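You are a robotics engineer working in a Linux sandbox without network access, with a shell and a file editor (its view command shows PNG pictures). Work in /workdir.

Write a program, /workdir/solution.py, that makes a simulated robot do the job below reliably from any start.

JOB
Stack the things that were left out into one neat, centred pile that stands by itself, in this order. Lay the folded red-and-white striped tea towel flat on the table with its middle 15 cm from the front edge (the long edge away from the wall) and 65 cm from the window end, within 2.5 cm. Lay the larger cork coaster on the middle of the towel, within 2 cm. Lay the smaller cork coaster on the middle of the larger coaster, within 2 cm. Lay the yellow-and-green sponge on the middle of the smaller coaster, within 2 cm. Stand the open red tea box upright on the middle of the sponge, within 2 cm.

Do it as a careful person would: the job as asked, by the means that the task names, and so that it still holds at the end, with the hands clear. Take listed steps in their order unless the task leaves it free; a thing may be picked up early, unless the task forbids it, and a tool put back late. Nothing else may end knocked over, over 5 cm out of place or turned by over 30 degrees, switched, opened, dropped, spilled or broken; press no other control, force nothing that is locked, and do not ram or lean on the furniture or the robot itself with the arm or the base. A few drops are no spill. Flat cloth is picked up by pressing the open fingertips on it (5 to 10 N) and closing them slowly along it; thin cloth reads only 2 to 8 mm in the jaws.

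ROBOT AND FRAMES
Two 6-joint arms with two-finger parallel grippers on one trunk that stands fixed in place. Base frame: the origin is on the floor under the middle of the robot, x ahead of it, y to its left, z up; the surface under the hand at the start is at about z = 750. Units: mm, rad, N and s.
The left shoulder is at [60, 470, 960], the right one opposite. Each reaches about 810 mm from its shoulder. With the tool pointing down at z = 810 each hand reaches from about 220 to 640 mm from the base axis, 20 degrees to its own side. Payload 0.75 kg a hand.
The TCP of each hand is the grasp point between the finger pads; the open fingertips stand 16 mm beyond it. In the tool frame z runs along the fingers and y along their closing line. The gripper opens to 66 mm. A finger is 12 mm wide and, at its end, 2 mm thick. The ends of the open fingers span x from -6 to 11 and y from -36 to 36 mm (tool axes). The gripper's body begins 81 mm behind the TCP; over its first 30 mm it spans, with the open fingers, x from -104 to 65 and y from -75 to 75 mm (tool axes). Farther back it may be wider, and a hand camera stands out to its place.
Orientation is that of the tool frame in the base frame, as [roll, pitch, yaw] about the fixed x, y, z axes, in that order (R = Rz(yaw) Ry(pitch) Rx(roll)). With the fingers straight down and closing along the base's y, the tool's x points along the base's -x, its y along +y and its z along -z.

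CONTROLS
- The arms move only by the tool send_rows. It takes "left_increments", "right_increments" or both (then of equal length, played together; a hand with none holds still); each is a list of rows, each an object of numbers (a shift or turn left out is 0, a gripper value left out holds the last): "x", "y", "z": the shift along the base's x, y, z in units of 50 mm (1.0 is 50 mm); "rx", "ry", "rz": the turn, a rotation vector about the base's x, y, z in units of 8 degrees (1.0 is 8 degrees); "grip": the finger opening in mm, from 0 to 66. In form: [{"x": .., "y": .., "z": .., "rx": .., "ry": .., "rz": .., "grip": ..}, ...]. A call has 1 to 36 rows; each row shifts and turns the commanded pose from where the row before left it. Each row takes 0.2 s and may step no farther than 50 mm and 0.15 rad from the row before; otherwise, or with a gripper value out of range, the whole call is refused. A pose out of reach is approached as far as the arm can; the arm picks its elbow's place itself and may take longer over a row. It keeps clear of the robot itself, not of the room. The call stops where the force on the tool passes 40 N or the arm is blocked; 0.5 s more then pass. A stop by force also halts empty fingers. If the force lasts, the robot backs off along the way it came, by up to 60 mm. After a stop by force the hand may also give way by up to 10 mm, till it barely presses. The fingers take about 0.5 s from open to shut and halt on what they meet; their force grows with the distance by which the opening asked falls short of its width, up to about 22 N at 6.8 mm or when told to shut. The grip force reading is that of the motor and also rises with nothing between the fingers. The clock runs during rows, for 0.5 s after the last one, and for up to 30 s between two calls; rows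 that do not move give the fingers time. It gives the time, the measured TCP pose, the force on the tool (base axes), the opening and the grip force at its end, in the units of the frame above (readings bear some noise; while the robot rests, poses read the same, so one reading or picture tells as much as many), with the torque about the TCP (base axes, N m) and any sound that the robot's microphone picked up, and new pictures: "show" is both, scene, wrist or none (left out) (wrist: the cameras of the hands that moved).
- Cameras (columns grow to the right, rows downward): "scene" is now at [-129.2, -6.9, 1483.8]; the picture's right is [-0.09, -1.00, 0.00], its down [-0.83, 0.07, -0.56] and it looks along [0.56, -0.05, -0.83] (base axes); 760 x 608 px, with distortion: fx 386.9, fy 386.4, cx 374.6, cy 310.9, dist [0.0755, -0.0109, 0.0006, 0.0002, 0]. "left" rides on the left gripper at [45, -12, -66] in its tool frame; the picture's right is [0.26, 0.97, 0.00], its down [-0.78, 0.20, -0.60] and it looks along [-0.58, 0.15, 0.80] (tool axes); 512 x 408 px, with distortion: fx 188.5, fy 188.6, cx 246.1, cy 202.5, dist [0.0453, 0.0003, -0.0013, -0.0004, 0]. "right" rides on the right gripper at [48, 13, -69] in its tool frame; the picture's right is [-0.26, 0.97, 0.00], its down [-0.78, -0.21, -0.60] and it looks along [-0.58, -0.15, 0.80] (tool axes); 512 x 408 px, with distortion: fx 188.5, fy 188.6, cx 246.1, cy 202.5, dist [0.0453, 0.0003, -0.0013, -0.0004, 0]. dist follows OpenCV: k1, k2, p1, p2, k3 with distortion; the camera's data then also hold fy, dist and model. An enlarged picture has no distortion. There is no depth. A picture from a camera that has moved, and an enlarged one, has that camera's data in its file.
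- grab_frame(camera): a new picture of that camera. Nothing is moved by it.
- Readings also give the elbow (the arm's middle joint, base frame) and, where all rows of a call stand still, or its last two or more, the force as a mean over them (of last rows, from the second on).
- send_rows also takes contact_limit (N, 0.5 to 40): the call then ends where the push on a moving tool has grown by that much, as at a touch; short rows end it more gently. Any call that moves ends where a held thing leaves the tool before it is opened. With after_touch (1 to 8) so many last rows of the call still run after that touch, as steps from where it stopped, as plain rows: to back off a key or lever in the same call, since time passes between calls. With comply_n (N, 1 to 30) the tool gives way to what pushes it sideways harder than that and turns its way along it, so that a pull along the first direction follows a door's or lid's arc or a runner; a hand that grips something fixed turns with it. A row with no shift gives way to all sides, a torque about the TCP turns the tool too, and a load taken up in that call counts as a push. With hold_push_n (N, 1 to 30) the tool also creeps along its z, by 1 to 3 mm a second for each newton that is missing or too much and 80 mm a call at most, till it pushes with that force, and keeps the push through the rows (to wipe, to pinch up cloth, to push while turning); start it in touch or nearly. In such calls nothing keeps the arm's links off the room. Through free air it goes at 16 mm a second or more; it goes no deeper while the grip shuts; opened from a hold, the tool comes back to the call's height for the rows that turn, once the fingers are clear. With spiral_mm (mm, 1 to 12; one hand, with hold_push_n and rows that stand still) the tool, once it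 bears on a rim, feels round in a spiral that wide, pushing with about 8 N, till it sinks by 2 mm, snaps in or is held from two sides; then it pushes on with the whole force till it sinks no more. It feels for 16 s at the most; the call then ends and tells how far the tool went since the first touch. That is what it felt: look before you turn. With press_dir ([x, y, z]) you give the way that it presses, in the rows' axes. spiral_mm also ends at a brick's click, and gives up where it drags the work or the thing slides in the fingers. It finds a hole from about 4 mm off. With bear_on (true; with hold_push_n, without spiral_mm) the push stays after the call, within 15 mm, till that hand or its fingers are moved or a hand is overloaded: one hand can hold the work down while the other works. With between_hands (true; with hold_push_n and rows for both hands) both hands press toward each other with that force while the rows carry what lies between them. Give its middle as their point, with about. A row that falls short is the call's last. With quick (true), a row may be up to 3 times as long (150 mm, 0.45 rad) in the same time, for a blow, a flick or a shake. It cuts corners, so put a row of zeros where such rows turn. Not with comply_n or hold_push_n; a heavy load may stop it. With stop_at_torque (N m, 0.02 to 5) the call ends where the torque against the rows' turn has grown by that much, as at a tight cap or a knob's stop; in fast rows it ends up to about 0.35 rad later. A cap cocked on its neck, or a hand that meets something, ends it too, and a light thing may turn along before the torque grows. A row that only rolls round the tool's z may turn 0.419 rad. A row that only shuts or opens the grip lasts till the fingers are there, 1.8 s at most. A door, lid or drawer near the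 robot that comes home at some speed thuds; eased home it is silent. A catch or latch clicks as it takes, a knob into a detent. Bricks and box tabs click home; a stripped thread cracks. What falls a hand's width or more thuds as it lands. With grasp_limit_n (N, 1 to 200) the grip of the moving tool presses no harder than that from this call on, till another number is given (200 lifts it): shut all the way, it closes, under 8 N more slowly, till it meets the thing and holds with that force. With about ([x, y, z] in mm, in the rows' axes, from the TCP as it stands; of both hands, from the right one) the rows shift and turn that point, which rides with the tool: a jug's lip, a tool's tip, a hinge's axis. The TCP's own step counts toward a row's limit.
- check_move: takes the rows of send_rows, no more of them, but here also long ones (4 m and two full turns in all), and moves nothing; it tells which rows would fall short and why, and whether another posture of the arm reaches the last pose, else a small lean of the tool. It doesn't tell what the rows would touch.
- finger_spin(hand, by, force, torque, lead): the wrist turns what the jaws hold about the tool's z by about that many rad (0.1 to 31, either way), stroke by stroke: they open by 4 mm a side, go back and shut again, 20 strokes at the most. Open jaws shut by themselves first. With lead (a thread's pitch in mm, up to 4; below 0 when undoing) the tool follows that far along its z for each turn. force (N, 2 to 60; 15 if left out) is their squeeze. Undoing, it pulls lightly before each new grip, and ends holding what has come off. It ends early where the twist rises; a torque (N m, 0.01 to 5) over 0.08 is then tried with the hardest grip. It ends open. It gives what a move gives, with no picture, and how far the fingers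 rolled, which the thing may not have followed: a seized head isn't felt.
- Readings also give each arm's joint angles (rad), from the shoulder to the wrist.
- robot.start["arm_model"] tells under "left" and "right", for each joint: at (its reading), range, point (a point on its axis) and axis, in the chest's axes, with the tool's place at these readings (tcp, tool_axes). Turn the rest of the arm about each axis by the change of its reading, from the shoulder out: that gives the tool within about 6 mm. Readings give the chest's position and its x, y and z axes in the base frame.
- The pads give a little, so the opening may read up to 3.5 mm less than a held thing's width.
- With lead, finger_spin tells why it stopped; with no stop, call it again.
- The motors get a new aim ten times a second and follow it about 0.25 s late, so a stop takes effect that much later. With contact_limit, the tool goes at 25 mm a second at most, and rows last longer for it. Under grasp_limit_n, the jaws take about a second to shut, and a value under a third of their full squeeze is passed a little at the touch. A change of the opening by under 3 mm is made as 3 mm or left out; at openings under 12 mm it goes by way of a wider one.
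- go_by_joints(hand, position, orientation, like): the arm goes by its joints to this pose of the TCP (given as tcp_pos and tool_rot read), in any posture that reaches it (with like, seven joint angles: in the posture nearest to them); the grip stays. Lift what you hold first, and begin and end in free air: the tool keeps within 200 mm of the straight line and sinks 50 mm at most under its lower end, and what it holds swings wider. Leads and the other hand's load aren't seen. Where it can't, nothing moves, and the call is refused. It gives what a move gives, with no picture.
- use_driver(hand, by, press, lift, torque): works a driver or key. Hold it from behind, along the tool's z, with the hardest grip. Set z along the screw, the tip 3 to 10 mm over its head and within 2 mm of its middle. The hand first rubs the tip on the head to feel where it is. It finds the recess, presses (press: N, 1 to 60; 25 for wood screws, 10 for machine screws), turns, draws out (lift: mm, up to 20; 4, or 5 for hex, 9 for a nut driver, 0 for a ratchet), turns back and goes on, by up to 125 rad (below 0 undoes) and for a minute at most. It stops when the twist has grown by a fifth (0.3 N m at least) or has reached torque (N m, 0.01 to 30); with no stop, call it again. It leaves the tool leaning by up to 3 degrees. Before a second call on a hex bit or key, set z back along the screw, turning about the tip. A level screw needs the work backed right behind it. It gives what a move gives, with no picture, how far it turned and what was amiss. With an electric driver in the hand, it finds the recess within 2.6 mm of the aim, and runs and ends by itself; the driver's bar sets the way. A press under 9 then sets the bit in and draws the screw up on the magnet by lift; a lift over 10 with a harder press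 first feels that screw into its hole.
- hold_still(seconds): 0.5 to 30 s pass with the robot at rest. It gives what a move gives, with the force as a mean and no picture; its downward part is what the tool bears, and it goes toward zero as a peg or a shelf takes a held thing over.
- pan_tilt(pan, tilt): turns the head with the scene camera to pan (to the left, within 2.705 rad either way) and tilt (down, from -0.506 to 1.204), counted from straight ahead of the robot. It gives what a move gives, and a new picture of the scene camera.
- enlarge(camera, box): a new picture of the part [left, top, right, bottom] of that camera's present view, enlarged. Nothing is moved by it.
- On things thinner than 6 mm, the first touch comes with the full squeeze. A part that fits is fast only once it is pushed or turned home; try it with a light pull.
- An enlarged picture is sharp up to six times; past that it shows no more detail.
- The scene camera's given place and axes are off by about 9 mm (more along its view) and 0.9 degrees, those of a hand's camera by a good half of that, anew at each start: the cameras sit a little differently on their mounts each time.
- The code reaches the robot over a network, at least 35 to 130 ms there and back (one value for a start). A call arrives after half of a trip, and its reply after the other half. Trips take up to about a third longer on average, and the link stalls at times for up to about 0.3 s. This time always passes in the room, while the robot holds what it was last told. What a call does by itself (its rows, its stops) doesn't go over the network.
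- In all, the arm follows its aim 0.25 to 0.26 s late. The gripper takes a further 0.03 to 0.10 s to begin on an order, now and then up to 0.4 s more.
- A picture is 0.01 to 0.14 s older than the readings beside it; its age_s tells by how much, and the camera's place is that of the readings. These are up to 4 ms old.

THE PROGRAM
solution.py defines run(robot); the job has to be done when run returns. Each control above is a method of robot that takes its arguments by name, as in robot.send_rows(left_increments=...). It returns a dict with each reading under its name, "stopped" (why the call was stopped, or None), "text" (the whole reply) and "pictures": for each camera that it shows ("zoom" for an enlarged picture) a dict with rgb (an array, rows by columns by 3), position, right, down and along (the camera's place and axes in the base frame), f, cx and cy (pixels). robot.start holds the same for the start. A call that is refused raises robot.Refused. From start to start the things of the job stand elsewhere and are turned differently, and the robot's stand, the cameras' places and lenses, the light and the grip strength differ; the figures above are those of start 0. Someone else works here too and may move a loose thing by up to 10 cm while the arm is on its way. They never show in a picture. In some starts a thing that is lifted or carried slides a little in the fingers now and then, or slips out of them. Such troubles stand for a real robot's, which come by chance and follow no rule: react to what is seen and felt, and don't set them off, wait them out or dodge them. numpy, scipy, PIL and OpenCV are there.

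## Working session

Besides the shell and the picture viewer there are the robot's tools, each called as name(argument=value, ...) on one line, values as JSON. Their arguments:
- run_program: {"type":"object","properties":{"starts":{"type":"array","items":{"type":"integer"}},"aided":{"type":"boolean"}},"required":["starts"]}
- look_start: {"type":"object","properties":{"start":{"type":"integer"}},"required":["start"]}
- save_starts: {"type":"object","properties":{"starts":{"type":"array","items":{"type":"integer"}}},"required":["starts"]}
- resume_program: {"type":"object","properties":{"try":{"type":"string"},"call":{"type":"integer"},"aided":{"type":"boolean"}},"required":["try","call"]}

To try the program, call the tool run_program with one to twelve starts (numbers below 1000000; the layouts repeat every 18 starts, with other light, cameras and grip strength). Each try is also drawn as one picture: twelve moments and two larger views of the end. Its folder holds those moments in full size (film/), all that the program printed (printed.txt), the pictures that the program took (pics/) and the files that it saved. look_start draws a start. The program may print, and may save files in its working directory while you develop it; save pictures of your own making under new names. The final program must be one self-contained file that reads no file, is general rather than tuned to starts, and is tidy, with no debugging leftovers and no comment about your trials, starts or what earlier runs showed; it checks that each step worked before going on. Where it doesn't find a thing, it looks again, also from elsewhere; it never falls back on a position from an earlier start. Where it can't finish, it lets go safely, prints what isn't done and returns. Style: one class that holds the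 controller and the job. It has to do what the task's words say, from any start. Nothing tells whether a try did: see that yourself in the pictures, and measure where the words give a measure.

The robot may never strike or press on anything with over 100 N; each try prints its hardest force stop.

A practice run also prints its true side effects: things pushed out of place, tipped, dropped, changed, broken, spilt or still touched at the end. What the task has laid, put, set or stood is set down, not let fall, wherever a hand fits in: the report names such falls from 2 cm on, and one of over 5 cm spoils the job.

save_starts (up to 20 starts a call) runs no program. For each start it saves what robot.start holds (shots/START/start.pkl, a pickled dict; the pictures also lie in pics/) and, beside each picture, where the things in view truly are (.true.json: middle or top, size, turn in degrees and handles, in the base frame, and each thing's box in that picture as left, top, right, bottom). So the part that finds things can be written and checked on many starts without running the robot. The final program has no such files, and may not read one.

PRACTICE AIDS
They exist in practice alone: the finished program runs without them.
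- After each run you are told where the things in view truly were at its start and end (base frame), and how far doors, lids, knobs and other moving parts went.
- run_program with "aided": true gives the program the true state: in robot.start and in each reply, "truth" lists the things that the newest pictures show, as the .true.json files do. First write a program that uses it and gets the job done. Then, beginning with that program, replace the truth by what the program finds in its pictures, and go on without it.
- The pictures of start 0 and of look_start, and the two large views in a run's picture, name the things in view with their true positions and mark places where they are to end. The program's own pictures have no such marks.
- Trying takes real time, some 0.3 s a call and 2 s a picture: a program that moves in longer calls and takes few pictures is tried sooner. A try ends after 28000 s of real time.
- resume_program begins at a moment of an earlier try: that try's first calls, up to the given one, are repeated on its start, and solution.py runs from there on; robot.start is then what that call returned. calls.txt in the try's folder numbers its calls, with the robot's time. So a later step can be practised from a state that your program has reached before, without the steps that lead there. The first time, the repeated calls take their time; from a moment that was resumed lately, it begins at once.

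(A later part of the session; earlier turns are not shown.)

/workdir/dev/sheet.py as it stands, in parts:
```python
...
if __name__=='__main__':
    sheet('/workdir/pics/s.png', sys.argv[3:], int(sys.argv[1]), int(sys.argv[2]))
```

```bash
cd /workdir; python3 - <<'E'
import pickle
P=pickle.load(open('runs/010_start21/pics.pkl','rb'))
for i,p in enumerate(P): print(i,p['cam'],p['tag'],p['rgb'].shape,[k for k in p if k not in('rgb','truth','state')] if i<3 else '')
import json
for t in P[1]['truth']: print(json.dumps(t)[:400])
E
ls runs/010_start21 runs/010_start21/pics | head -80
```

```text
0 scene start (608, 760, 3) ['position', 'right', 'down', 'along', 'f', 'cx', 'cy', 'fy', 'dist', 'model', 'age_s', 'cam', 'tag']
1 scene survey (608, 760, 3) ['position', 'right', 'down', 'along', 'f', 'cx', 'cy', 'fy', 'dist', 'model', 'age_s', 'cam', 'tag']
2 scene towel (607, 760, 3) ['position', 'right', 'down', 'along', 'f', 'cx', 'cy', 'age_s', 'cam', 'tag']
3 scene coasters (607, 760, 3) 
4 scene sponge (607, 760, 3) 
5 scene box (607, 760, 3) 
6 left towel (408, 512, 3) 
7 left finger (408, 512, 3) 
8 left finger (408, 512, 3) 
9 left coasterA (408, 512, 3) 
10 left coasterB (408, 512, 3) 
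11 left coasterA (408, 512, 3) 
12 left coasterB (408, 512, 3) 
13 left spongeA (408, 512, 3) 
14 left spongeB (408, 512, 3) 
15 right boxA (408, 512, 3) 
16 right boxB (408, 512, 3) 
17 right finger (408, 512, 3) 
{"name": "folded tea towel", "centre": [375.0, 234.0, 758.0], "size": [158.0, 164.0, 17.0], "yaw": -168.0, "tilt": 0, "foot_top_z": [750.0, 767.0]}
{"name": "table", "top": [630.0, 150.0, 750.0], "size": [1440.0, 700.0], "yaw": -90.0}
{"name": "coaster", "centre": [550.0, -100.0, 848.0], "size": [100.0, 100.0, 6.0], "yaw": -90.0, "tilt": 0, "foot_top_z": [845.0, 851.0]}
{"name": "coaster", "centre": [600.0, 70.0, 853.0], "size": [100.0, 100.0, 6.0], "yaw": -90.0, "tilt": 0, "foot_top_z": [850.0, 856.0]}
{"name": "sponge", "centre": [616.0, 193.0, 766.0], "corners": [[646.0, 148.0, 753.0], [646.0, 238.0, 753.0], [586.0, 238.0, 753.0], [586.0, 148.0, 779.0]], "top_z": 782.0}
{"name": "tea box", "centre": [370.0, -247.0, 789.0], "size": [140.0, 66.0, 78.0], "yaw": -90.0, "tilt": 0, "foot_top_z": [750.0, 828.0]}
{"name": "mug", "centre": [570.0, 445.0, 797.0], "size": [116.0, 78.0, 95.0], "yaw": 110.0, "tilt": 0, "foot_top_z": [750.0, 845.0], "handles": [[552.0, 495.0, 805.0]]}
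{"name": "tall glass", "centre": [590.0, 550.0, 825.0], "size": [64.0, 62.0, 150.0], "yaw": -90.0, "tilt": 0, "foot_top_z": [750.0, 900.0]}
{"name": "paper straw", "centre": [545.0, 680.0, 858.0], "size": [197.0, 6.0, 6.0], "yaw": 145.0, "tilt": 88, "foot_top_z": [760.0, 957.0]}
{"name": "paper straw", "centre": [552.0, 686.0, 858.0], "size": [197.0, 6.0, 6.0], "yaw": 134.0, "tilt": 92, "foot_top_z": [760.0, 957.0]}
{"name": "cocoa biscuit", "centre": [605.0, -459.0, 761.0], "size": [46.0, 34.0, 10.0], "yaw": -90.0, "tilt": 0, "foot_top_z": [756.0, 766.0]}
{"name": "pint glass", "centre": [570.0, 661.0, 825.0], "size": [87.0, 84.0, 150.0], "yaw": -90.0, "tilt": 0, "foot_top_z": [750.0, 900.0]}
{"name": "paper straw", "centre": [598.0, 671.0, 858.0], "size": [197.0, 6.0, 6.0], "yaw": 15.0, "tilt": 95, "foot_top_z": [760.0, 957.0]}
{"name": "cocoa biscuit", "centre": [605.0, -511.0, 761.0], "size": [46.0, 34.0, 10.0], "yaw": -86.0, "tilt": 0, "foot_top_z": [756.0, 766.0]}
{"name": "paper straw", "centre": [592.0, 682.0, 858.0], "size": [197.0, 6.0, 6.0], "yaw": 48.0, "tilt": 95, "foot_top_z": [760.0, 957.0]}
{"name": "side plate", "centre": [625.0, -485.0, 760.0], "size": [170.0, 167.0, 20.0], "yaw": -90.0, "tilt": 0, "foot_top_z": [750.0, 770.0]}
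runs/010_start21:
calls.txt
film
film.png
pics
pics.pkl
printed.txt
solution.py

runs/010_start21/pics:
000_left.json
000_left.png
000_right.json
000_right.png
000_scene.json
000_scene.png
003_scene.json
003_scene.png
004_scene.json
004_scene.png
005_zoom.json
005_zoom.png
006_zoom.json
006_zoom.png
007_zoom.json
007_zoom.png
008_zoom.json
008_zoom.png
010_left.json
010_left.png
012_left.json
012_left.png
015_left.json
015_left.png
021_left.json
021_left.png
023_left.json
023_left.png
029_left.json
029_left.png
031_left.json
031_left.png
037_left.json
037_left.png
039_left.json
039_left.png
044_right.json
044_right.png
046_right.json
046_right.png
048_right.json
048_right.png
```

View /workdir/start0/pics/000_scene.png

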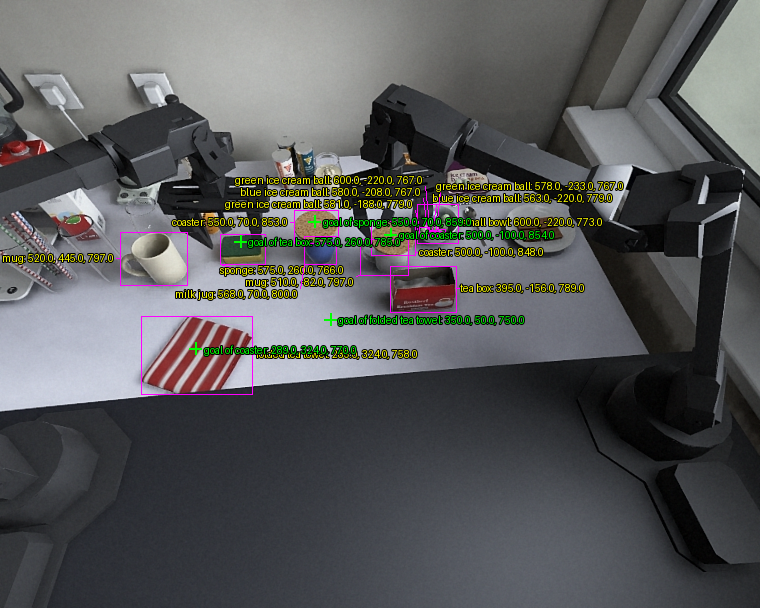

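```bash
cd /workdir; cat > dev/ds.py <<'E'
import pickle, numpy as np, cv2, glob
STARTS=[18,21,25,26,28,30,32,33,35]
def load(k,run='010'): return pickle.load(open(f'/workdir/runs/{run}_start{k}/pics.pkl','rb'))
def sheet(ims,cols,w,out='/workdir/pics/s.png',labels=None):
    o=[]
    for i,im in enumerate(ims):
        if im.ndim==2: im=np.dstack([im]*3)
        im=np.ascontiguousarray(im.astype(np.uint8)); h=int(im.shape[0]*w/im.shape[1]); im=cv2.resize(im,(w,h),interpolation=cv2.INTER_AREA if w<im.shape[1] else cv2.INTER_CUBIC)
        if labels: cv2.putText(im,str(labels[i]),(3,12),0,.42,(255,255,0),1,cv2.LINE_AA)
        o.append(im)
    h=max(i.shape[0] for i in o); rows=(len(o)+cols-1)//cols; W=np.zeros((h*rows,w*cols,3),np.uint8)
    for k,im in enumerate(o): W[(k//cols)*h:(k//cols)*h+im.shape[0],(k%cols)*w:(k%cols+1)*w]=im
    cv2.imwrite(out,W[...,::-1])
E
python3 - <<'E'
import sys; sys.path.insert(0,'/workdir/dev')
from ds import *
sheet([load(k)[1]['rgb'] for k in STARTS],3,620,labels=STARTS)
P=load(21); sheet([p['rgb'] for p in P[2:]],4,460,'/workdir/pics/s2.png',labels=[p['tag'] for p in P[2:]])
E
```

```text
(no output)
```

View /workdir/pics/s.png

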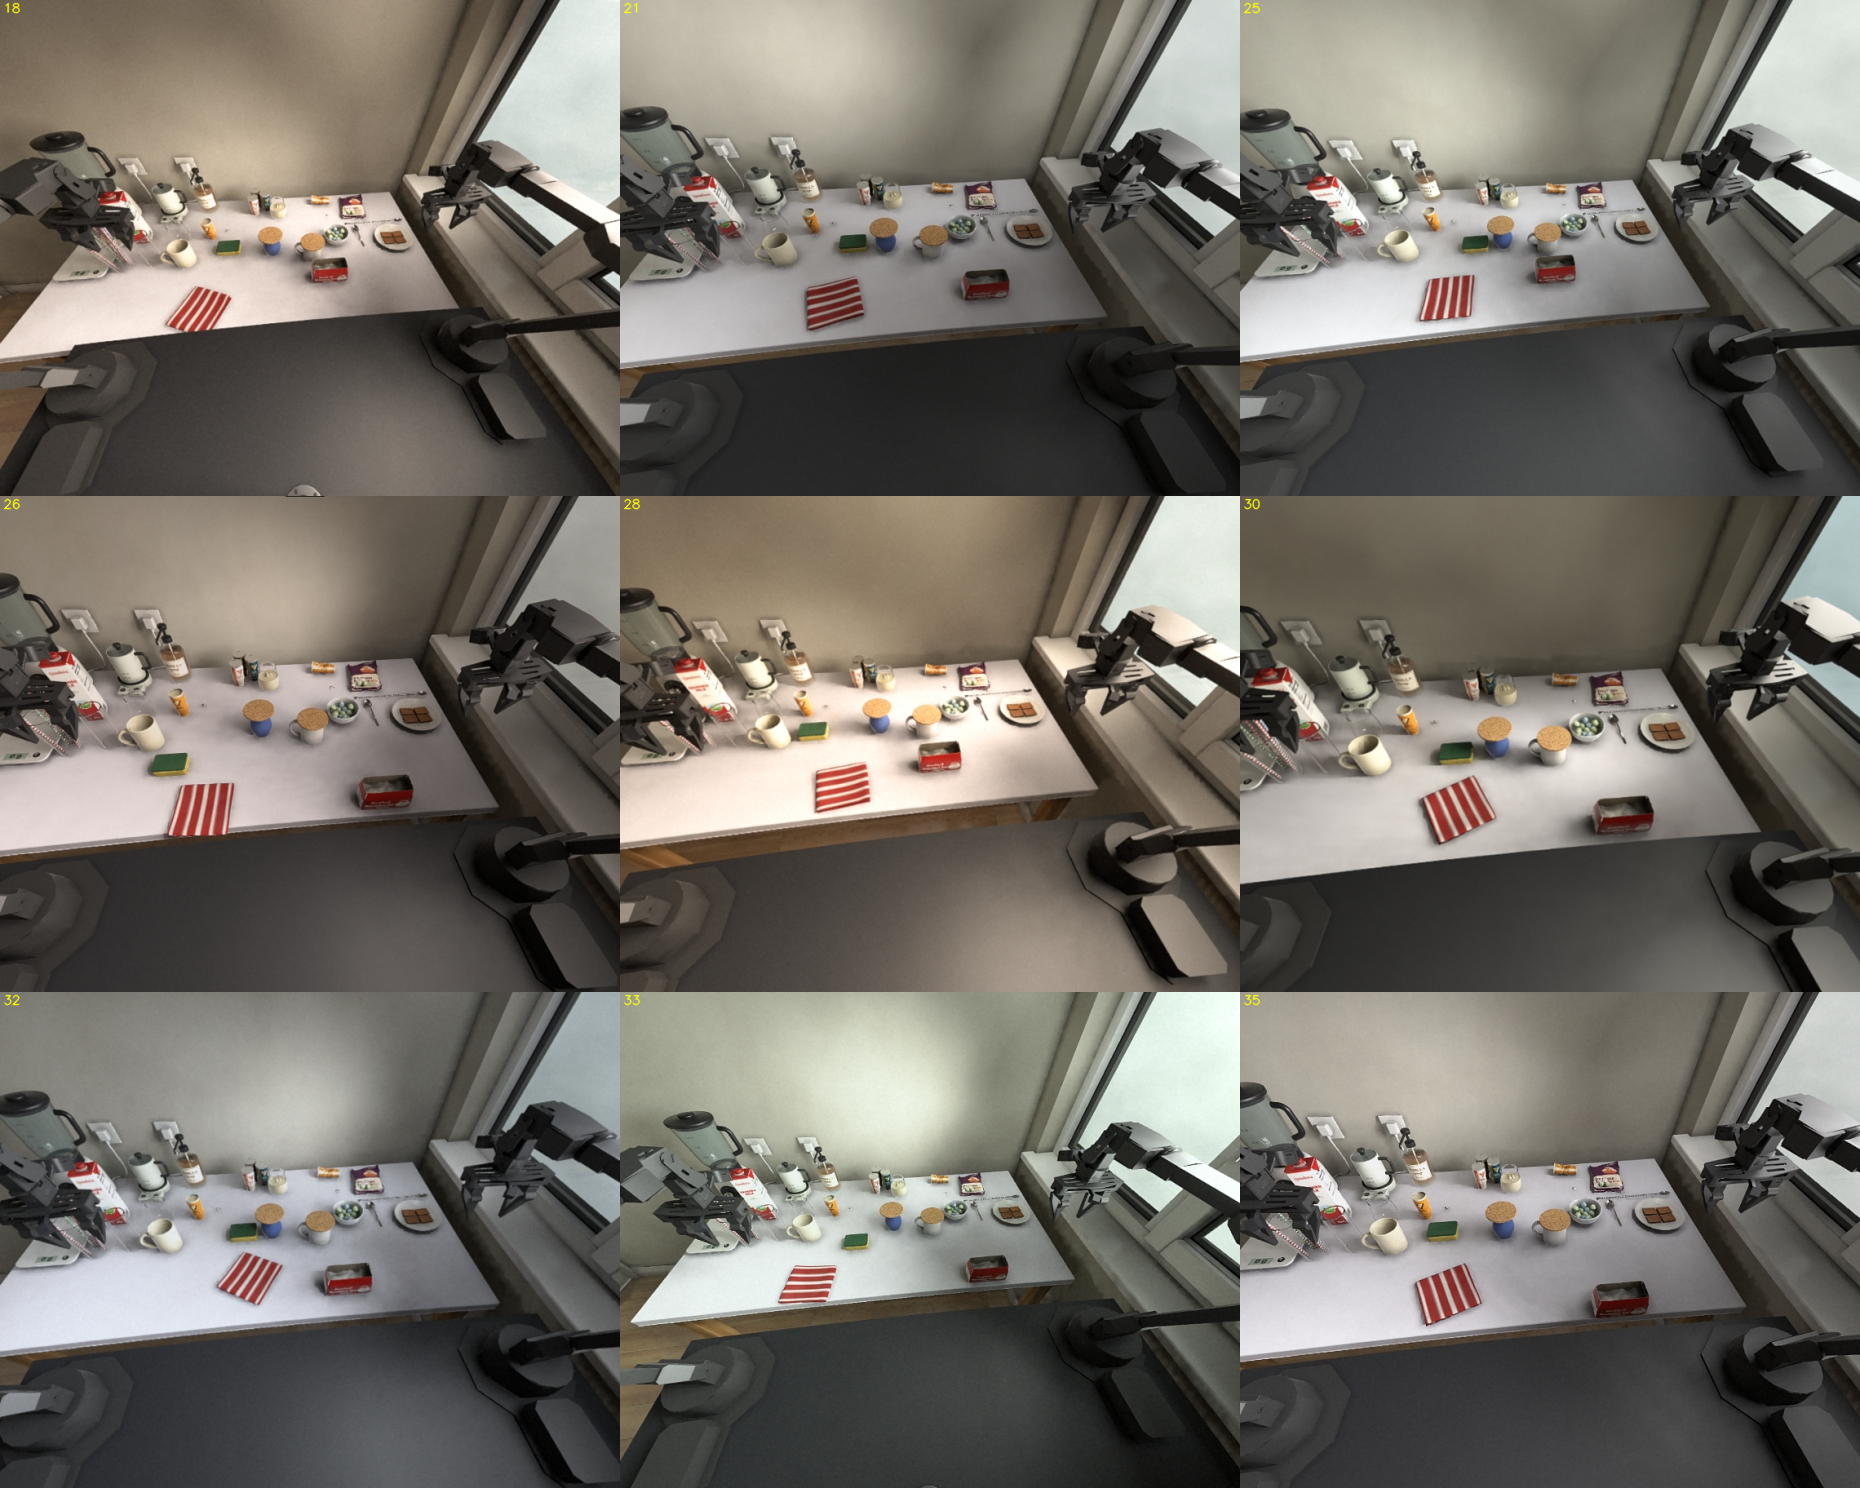

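View /workdir/pics/s2.png

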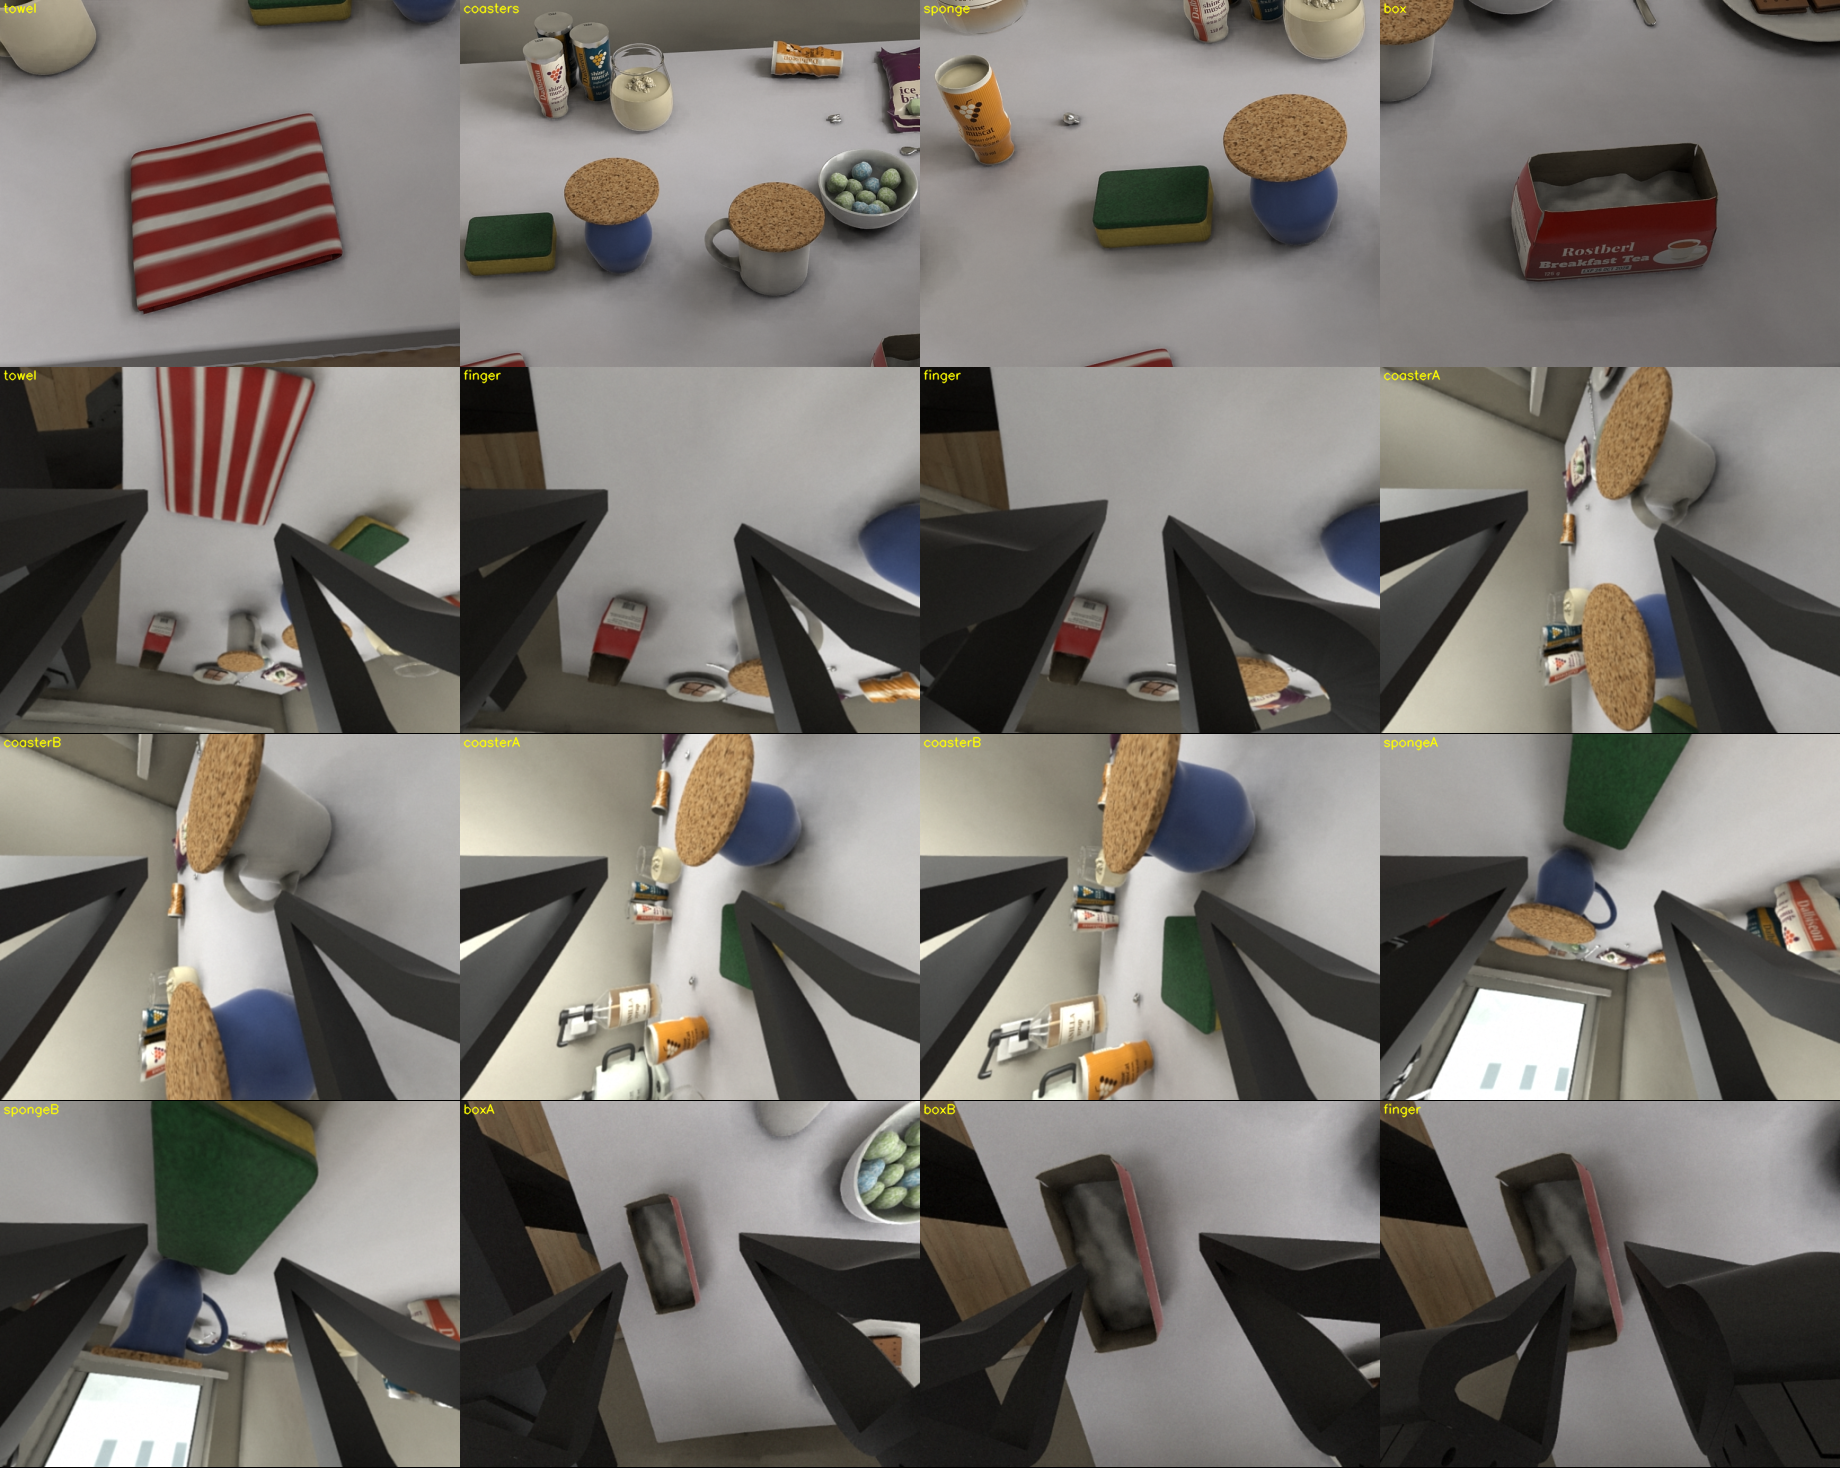

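```bash
cd /workdir; python3 - <<'E'
import sys,json,glob; sys.path.insert(0,'/workdir/dev')
from ds import *
for k in STARTS:
    P=load(k); seen={}
    for i,p in enumerate(P):
        for t in p['truth'] or []:
            if t['name'] in('folded tea towel','sponge','tea box','coaster'):
                n=t['name']+(str(int(t['centre'][1]>0)) if t['name']=='coaster' else ''); c=np.array(t['centre'])
                if n in seen and np.abs(c-seen[n]).max()>3: print(k,'moved',n,seen[n],c,t.get('yaw'),'at',i,p['tag'])
                seen[n]=c
for k in range(18):
    T={}
    for f in glob.glob(f'shots/{k}/pics/*.true.json'):
        d=json.load(open(f)); d=d if isinstance(d,list) else d.get('things',d)
        for t in d: T[t['name']]=t
    x0=T['table']['top'][0]-380
    print(k,x0,[ (n[-6:],int(T[n]['centre'][0]-x0),int(T[n]['centre'][1]),T[n].get('yaw')) for n in('folded tea towel','sponge','tea box') if n in T])
E
```

```text
18 moved tea box [ 395. -156.  789.] [ 428. -196.  789.] -89.0 at 16 boxB
32 moved tea box [ 348. -162.  789.] [ 314. -202.  789.] -90.0 at 16 boxB
0 200.0 [(' towel', 89, 324, 66.0), ('sponge', 375, 260, None), ('ea box', 195, -156, -90.0)]
1 250.0 [(' towel', 77, 249, -161.0), ('sponge', 267, 289, None), ('ea box', 144, -282, -90.0)]
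2 250.0 [(' towel', 78, 298, -69.0), ('sponge', 304, 256, None), ('ea box', 155, -192, -90.0)]
3 250.0 [(' towel', 125, 234, -168.0), ('sponge', 366, 193, None), ('ea box', 120, -247, -90.0)]
4 250.0 [(' towel', 128, 308, 117.0), ('sponge', 359, 296, None), ('ea box', 216, -229, -90.0)]
5 250.0 [(' towel', 100, 365, -118.0), ('sponge', 345, 218, None), ('ea box', 119, -362, -90.0)]
6 250.0 [(' towel', 102, 271, 10.0), ('sponge', 314, 308, None), ('ea box', 58, -153, -90.0)]
7 250.0 [(' towel', 120, 250, -90.0), ('sponge', 343, 177, None), ('ea box', 171, -113, -90.0)]
8 250.0 [(' towel', 62, 232, -93.0), ('sponge', 218, 344, None), ('ea box', 49, -278, -90.0)]
9 300.0 [(' towel', 112, 314, -76.0), ('sponge', 281, 247, None), ('ea box', 35, -327, -90.0)]
10 300.0 [(' towel', 102, 191, 7.0), ('sponge', 347, 310, None), ('ea box', 154, -124, -90.0)]
11 200.0 [(' towel', 83, 327, 88.0), ('sponge', 399, 202, None), ('ea box', 112, -275, -90.0)]
12 200.0 [(' towel', 153, 177, -66.0), ('sponge', 341, 196, None), ('ea box', 69, -250, -90.0)]
13 250.0 [(' towel', 154, 159, 0.0), ('sponge', 347, 293, None), ('ea box', 70, -222, -90.0)]
14 250.0 [(' towel', 161, 143, -120.0), ('sponge', 351, 173, None), ('ea box', 98, -162, -90.0)]
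15 300.0 [(' towel', 78, 381, 174.0), ('sponge', 258, 227, None), ('ea box', 49, -275, -90.0)]
16 250.0 [(' towel', 180, 159, -171.0), ('sponge', 344, 268, None), ('ea box', 63, -329, -90.0)]
17 250.0 [(' towel', 123, 235, -69.0), ('sponge', 367, 277, None), ('ea box', 30, -247, -90.0)]
```

```bash
cd /workdir
cat > dev/col.py <<'E'
import sys; sys.path.insert(0,'/workdir/dev')
from ds import *
def project(c,P):
    d=np.asarray(P,float)-c['position']; z=d@c['along']; x,y=d@c['right']/z,d@c['down']/z
    k1,k2,p1,p2,_=c.get('dist',[0]*5); r=x*x+y*y; k=1+k1*r+k2*r*r
    return np.stack([c['cx']+c['f']*(x*k+2*p1*x*y+p2*(r+2*x*x)),c['cy']+c.get('fy',c['f'])*(y*k+2*p2*x*y+p1*(r+2*y*y))],-1)
def white(rgb):
    a=rgb[::4,::4].reshape(-1,3).astype(float)+4; s=a.max(1)/a.min(1); v=a.sum(1)
    ok=(s<1.35)&(v>np.percentile(v,40))&(a.max(1)<254)
    w=np.median(a[ok]/a[ok].mean(1,keepdims=True),0); return w,np.median(v[ok])/3
def feats(rgb):
    w,v=white(rgb); a=(cv2.GaussianBlur(rgb.astype(np.float32),(0,0),1.)+4)/w
    return np.log(a[...,0]/a[...,1]),np.log(a[...,1]/a[...,2]),a.mean(2)/v
if __name__=='__main__':
    ims=[];lab=[]
    for k in STARTS:
        P=load(k)
        for idx in ((2,3,4,5),(6,),(9,10,11,12),(13,14),(15,16)):
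            H=np.zeros((300,300))
            for i in idx:
                a,b,v=feats(P[i]['rgb']); m=v>.12
                H+=np.histogram2d(b[m],a[m],300,[[-1.2,1.8],[-1.2,1.8]])[0]
            im=cv2.applyColorMap(np.uint8(np.clip(np.log1p(H)*45,0,255))[::-1].copy(),cv2.COLORMAP_INFERNO)[...,::-1].copy()
            for g in np.arange(-1,1.8,.5):
                u=int((g+1.2)*100); im[:,u]=np.maximum(im[:,u],60); im[299-u]=np.maximum(im[299-u],60)
            ims.append(im); lab.append(f'{k} {P[idx[0]]["tag"]}')
        print(k,[ (np.round(white(P[i]['rgb'])[0],2).tolist(),int(white(P[i]['rgb'])[1])) for i in (2,6,9,15)])
    sheet([ims[5*j+i] for i in range(5) for j in range(0,9,2)],5,300,labels=[lab[5*j+i] for i in range(5) for j in range(0,9,2)])
E
python3 dev/col.py
```

```text
18 [([1.06, 0.99, 0.95], 226), ([1.06, 1.0, 0.94], 187), ([1.07, 1.0, 0.93], 154), ([1.07, 0.99, 0.94], 183)]
21 [([1.02, 0.99, 0.99], 152), ([1.02, 1.0, 0.98], 162), ([1.02, 1.01, 0.98], 160), ([1.02, 1.0, 0.99], 150)]
25 [([1.0, 1.0, 1.0], 206), ([1.02, 0.99, 0.99], 187), ([1.03, 1.0, 0.98], 152), ([1.02, 0.99, 0.99], 154)]
26 [([1.05, 0.98, 0.97], 172), ([1.01, 1.0, 0.99], 189), ([1.01, 1.0, 0.99], 180), ([1.02, 0.99, 0.99], 127)]
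28 [([1.08, 0.99, 0.93], 227), ([1.06, 1.0, 0.94], 210), ([1.06, 1.0, 0.94], 169), ([1.06, 1.0, 0.94], 185)]
30 [([1.03, 1.0, 0.97], 208), ([1.01, 1.02, 0.97], 175), ([1.01, 1.02, 0.98], 171), ([1.03, 1.02, 0.96], 140)]
32 [([0.97, 0.99, 1.04], 176), ([1.0, 0.99, 1.01], 169), ([1.0, 0.99, 1.01], 223), ([1.02, 0.99, 0.99], 160)]
33 [([0.98, 1.02, 1.0], 185), ([1.02, 1.0, 0.98], 171), ([1.02, 1.0, 0.98], 174), ([1.03, 1.02, 0.96], 142)]
35 [([1.0, 0.99, 1.01], 199), ([1.03, 0.99, 0.98], 183), ([1.03, 0.99, 0.98], 171), ([1.04, 0.99, 0.97], 147)]
```

View /workdir/pics/s.png

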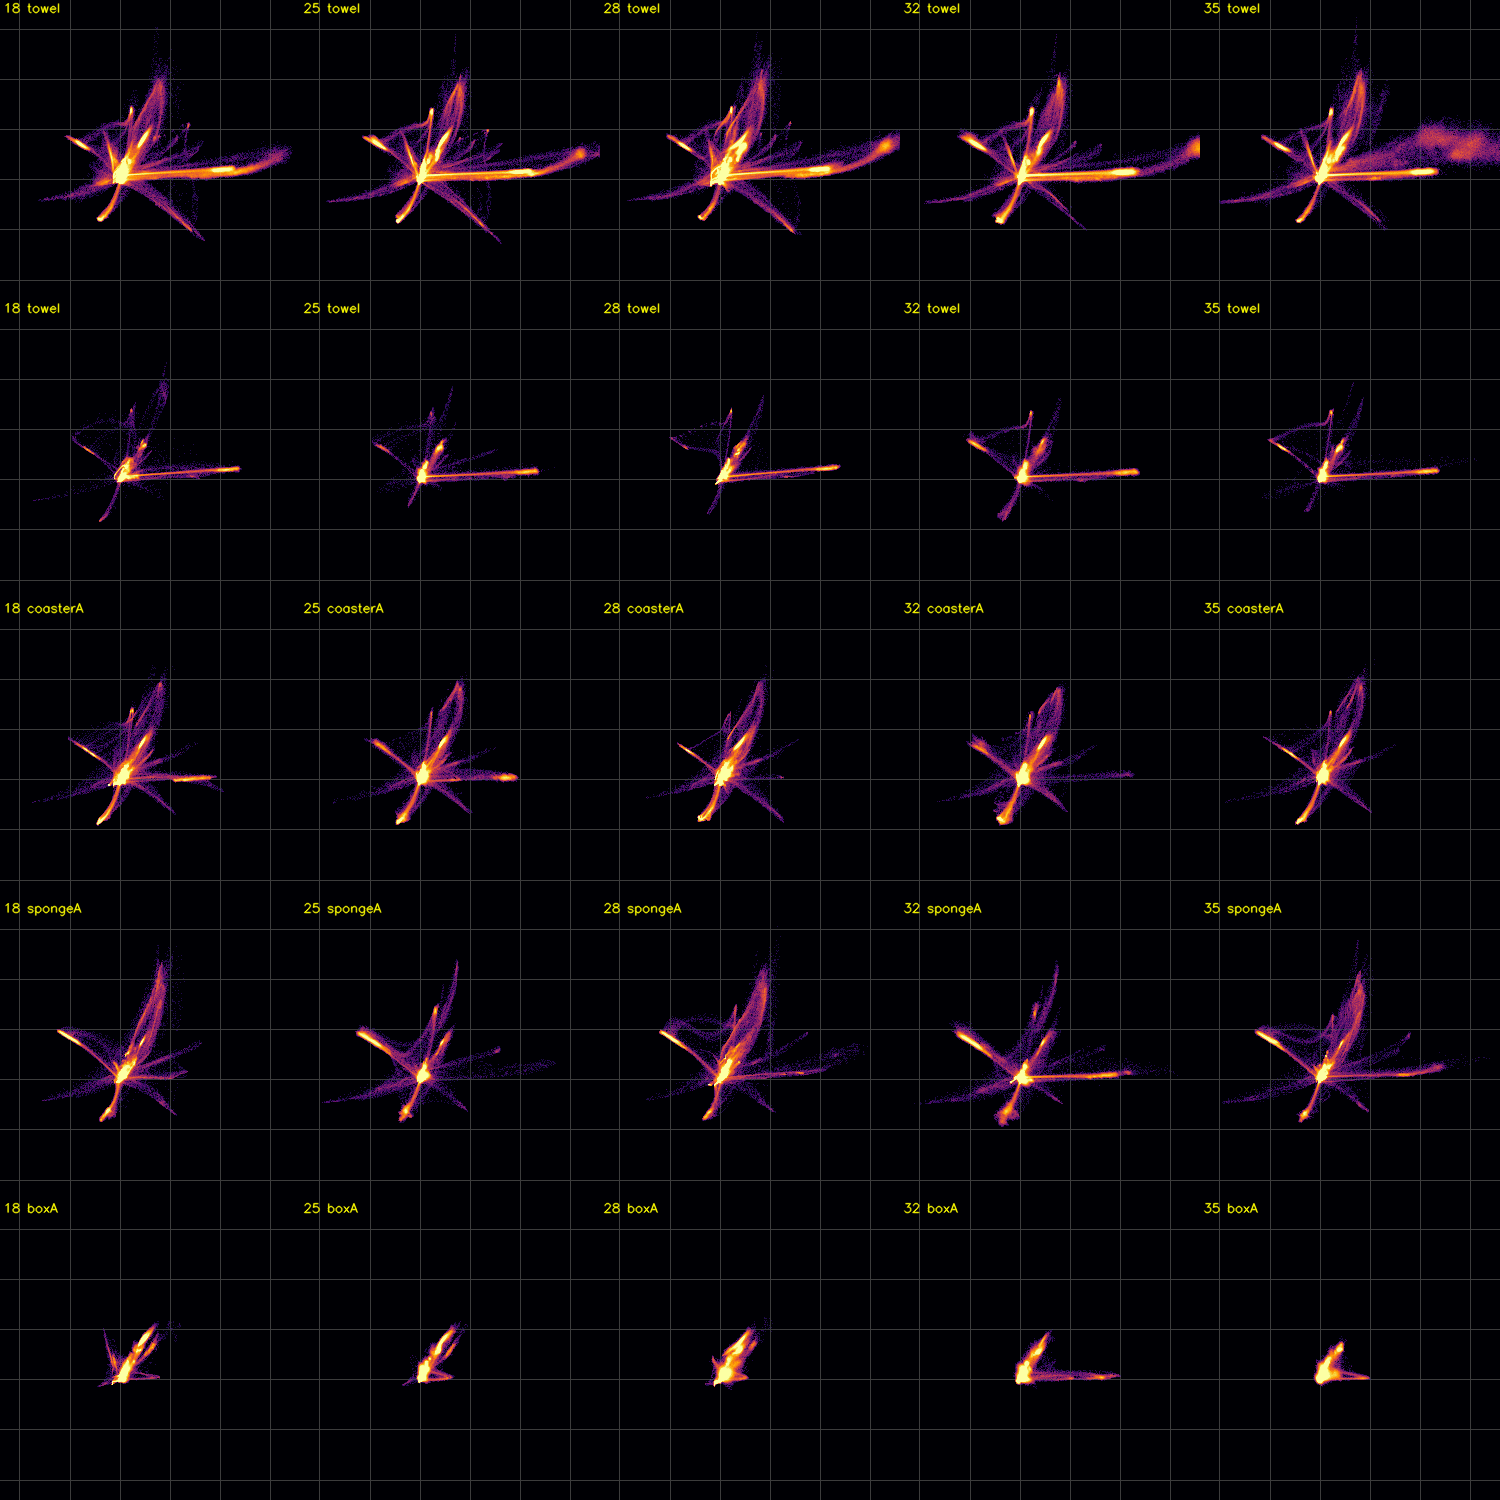

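```bash
cd /workdir; python3 - <<'E'
import sys; sys.path.insert(0,'/workdir/dev')
from ds import *; from col import project
from core import *
ims=[];lab=[]
for k,i in((21,7),(21,8),(28,7),(28,8),(21,15),(21,17),(33,15),(33,17)):
    p=load(k)[i]; h=p['cam']; s=p['state']; t=np.array(s[h+'_tcp_pos']); R=Rotation.from_euler('xyz',s[h+'_tool_rot']).as_matrix(); g=s[h+'_opening']/2
    im=cv2.resize(np.uint8(255*(p['rgb'][90:290,90:410]/255.)**.6),None,fx=3,fy=3,interpolation=cv2.INTER_CUBIC)
    for x,col in((-6,(255,0,0)),(0,(0,255,0)),(6,(0,0,255)),(11,(255,255,0))):
        for y in(-g,g):
            u=(project(p,t+R@[x,y,16])-90+.5)*3-.5; cv2.circle(im,tuple(np.int32(u)),3,col,-1)
    ims.append(im); lab.append(f'{k} {h} {2*g}'); print(k,h,R.T@(p['position']-t),p['f'],p['cx'],p['cy'])
sheet(ims,2,800,labels=lab)
E
```

```text
21 left [ 47.5 -12.2 -68.3] 188.5 246.1 202.5
21 left [ 47.8 -12.1 -68.2] 188.5 246.1 202.5
28 left [ 47.3 -12.9 -68.1] 188.5 246.1 202.5
28 left [ 47.6 -12.8 -68.1] 188.5 246.1 202.5
21 right [ 47.8  13.2 -69.7] 188.5 246.1 202.5
21 right [ 47.7  12.9 -69.5] 188.5 246.1 202.5
33 right [ 48.   12.2 -69.8] 188.5 246.1 202.5
33 right [ 48.2  12.1 -70. ] 188.5 246.1 202.5
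```

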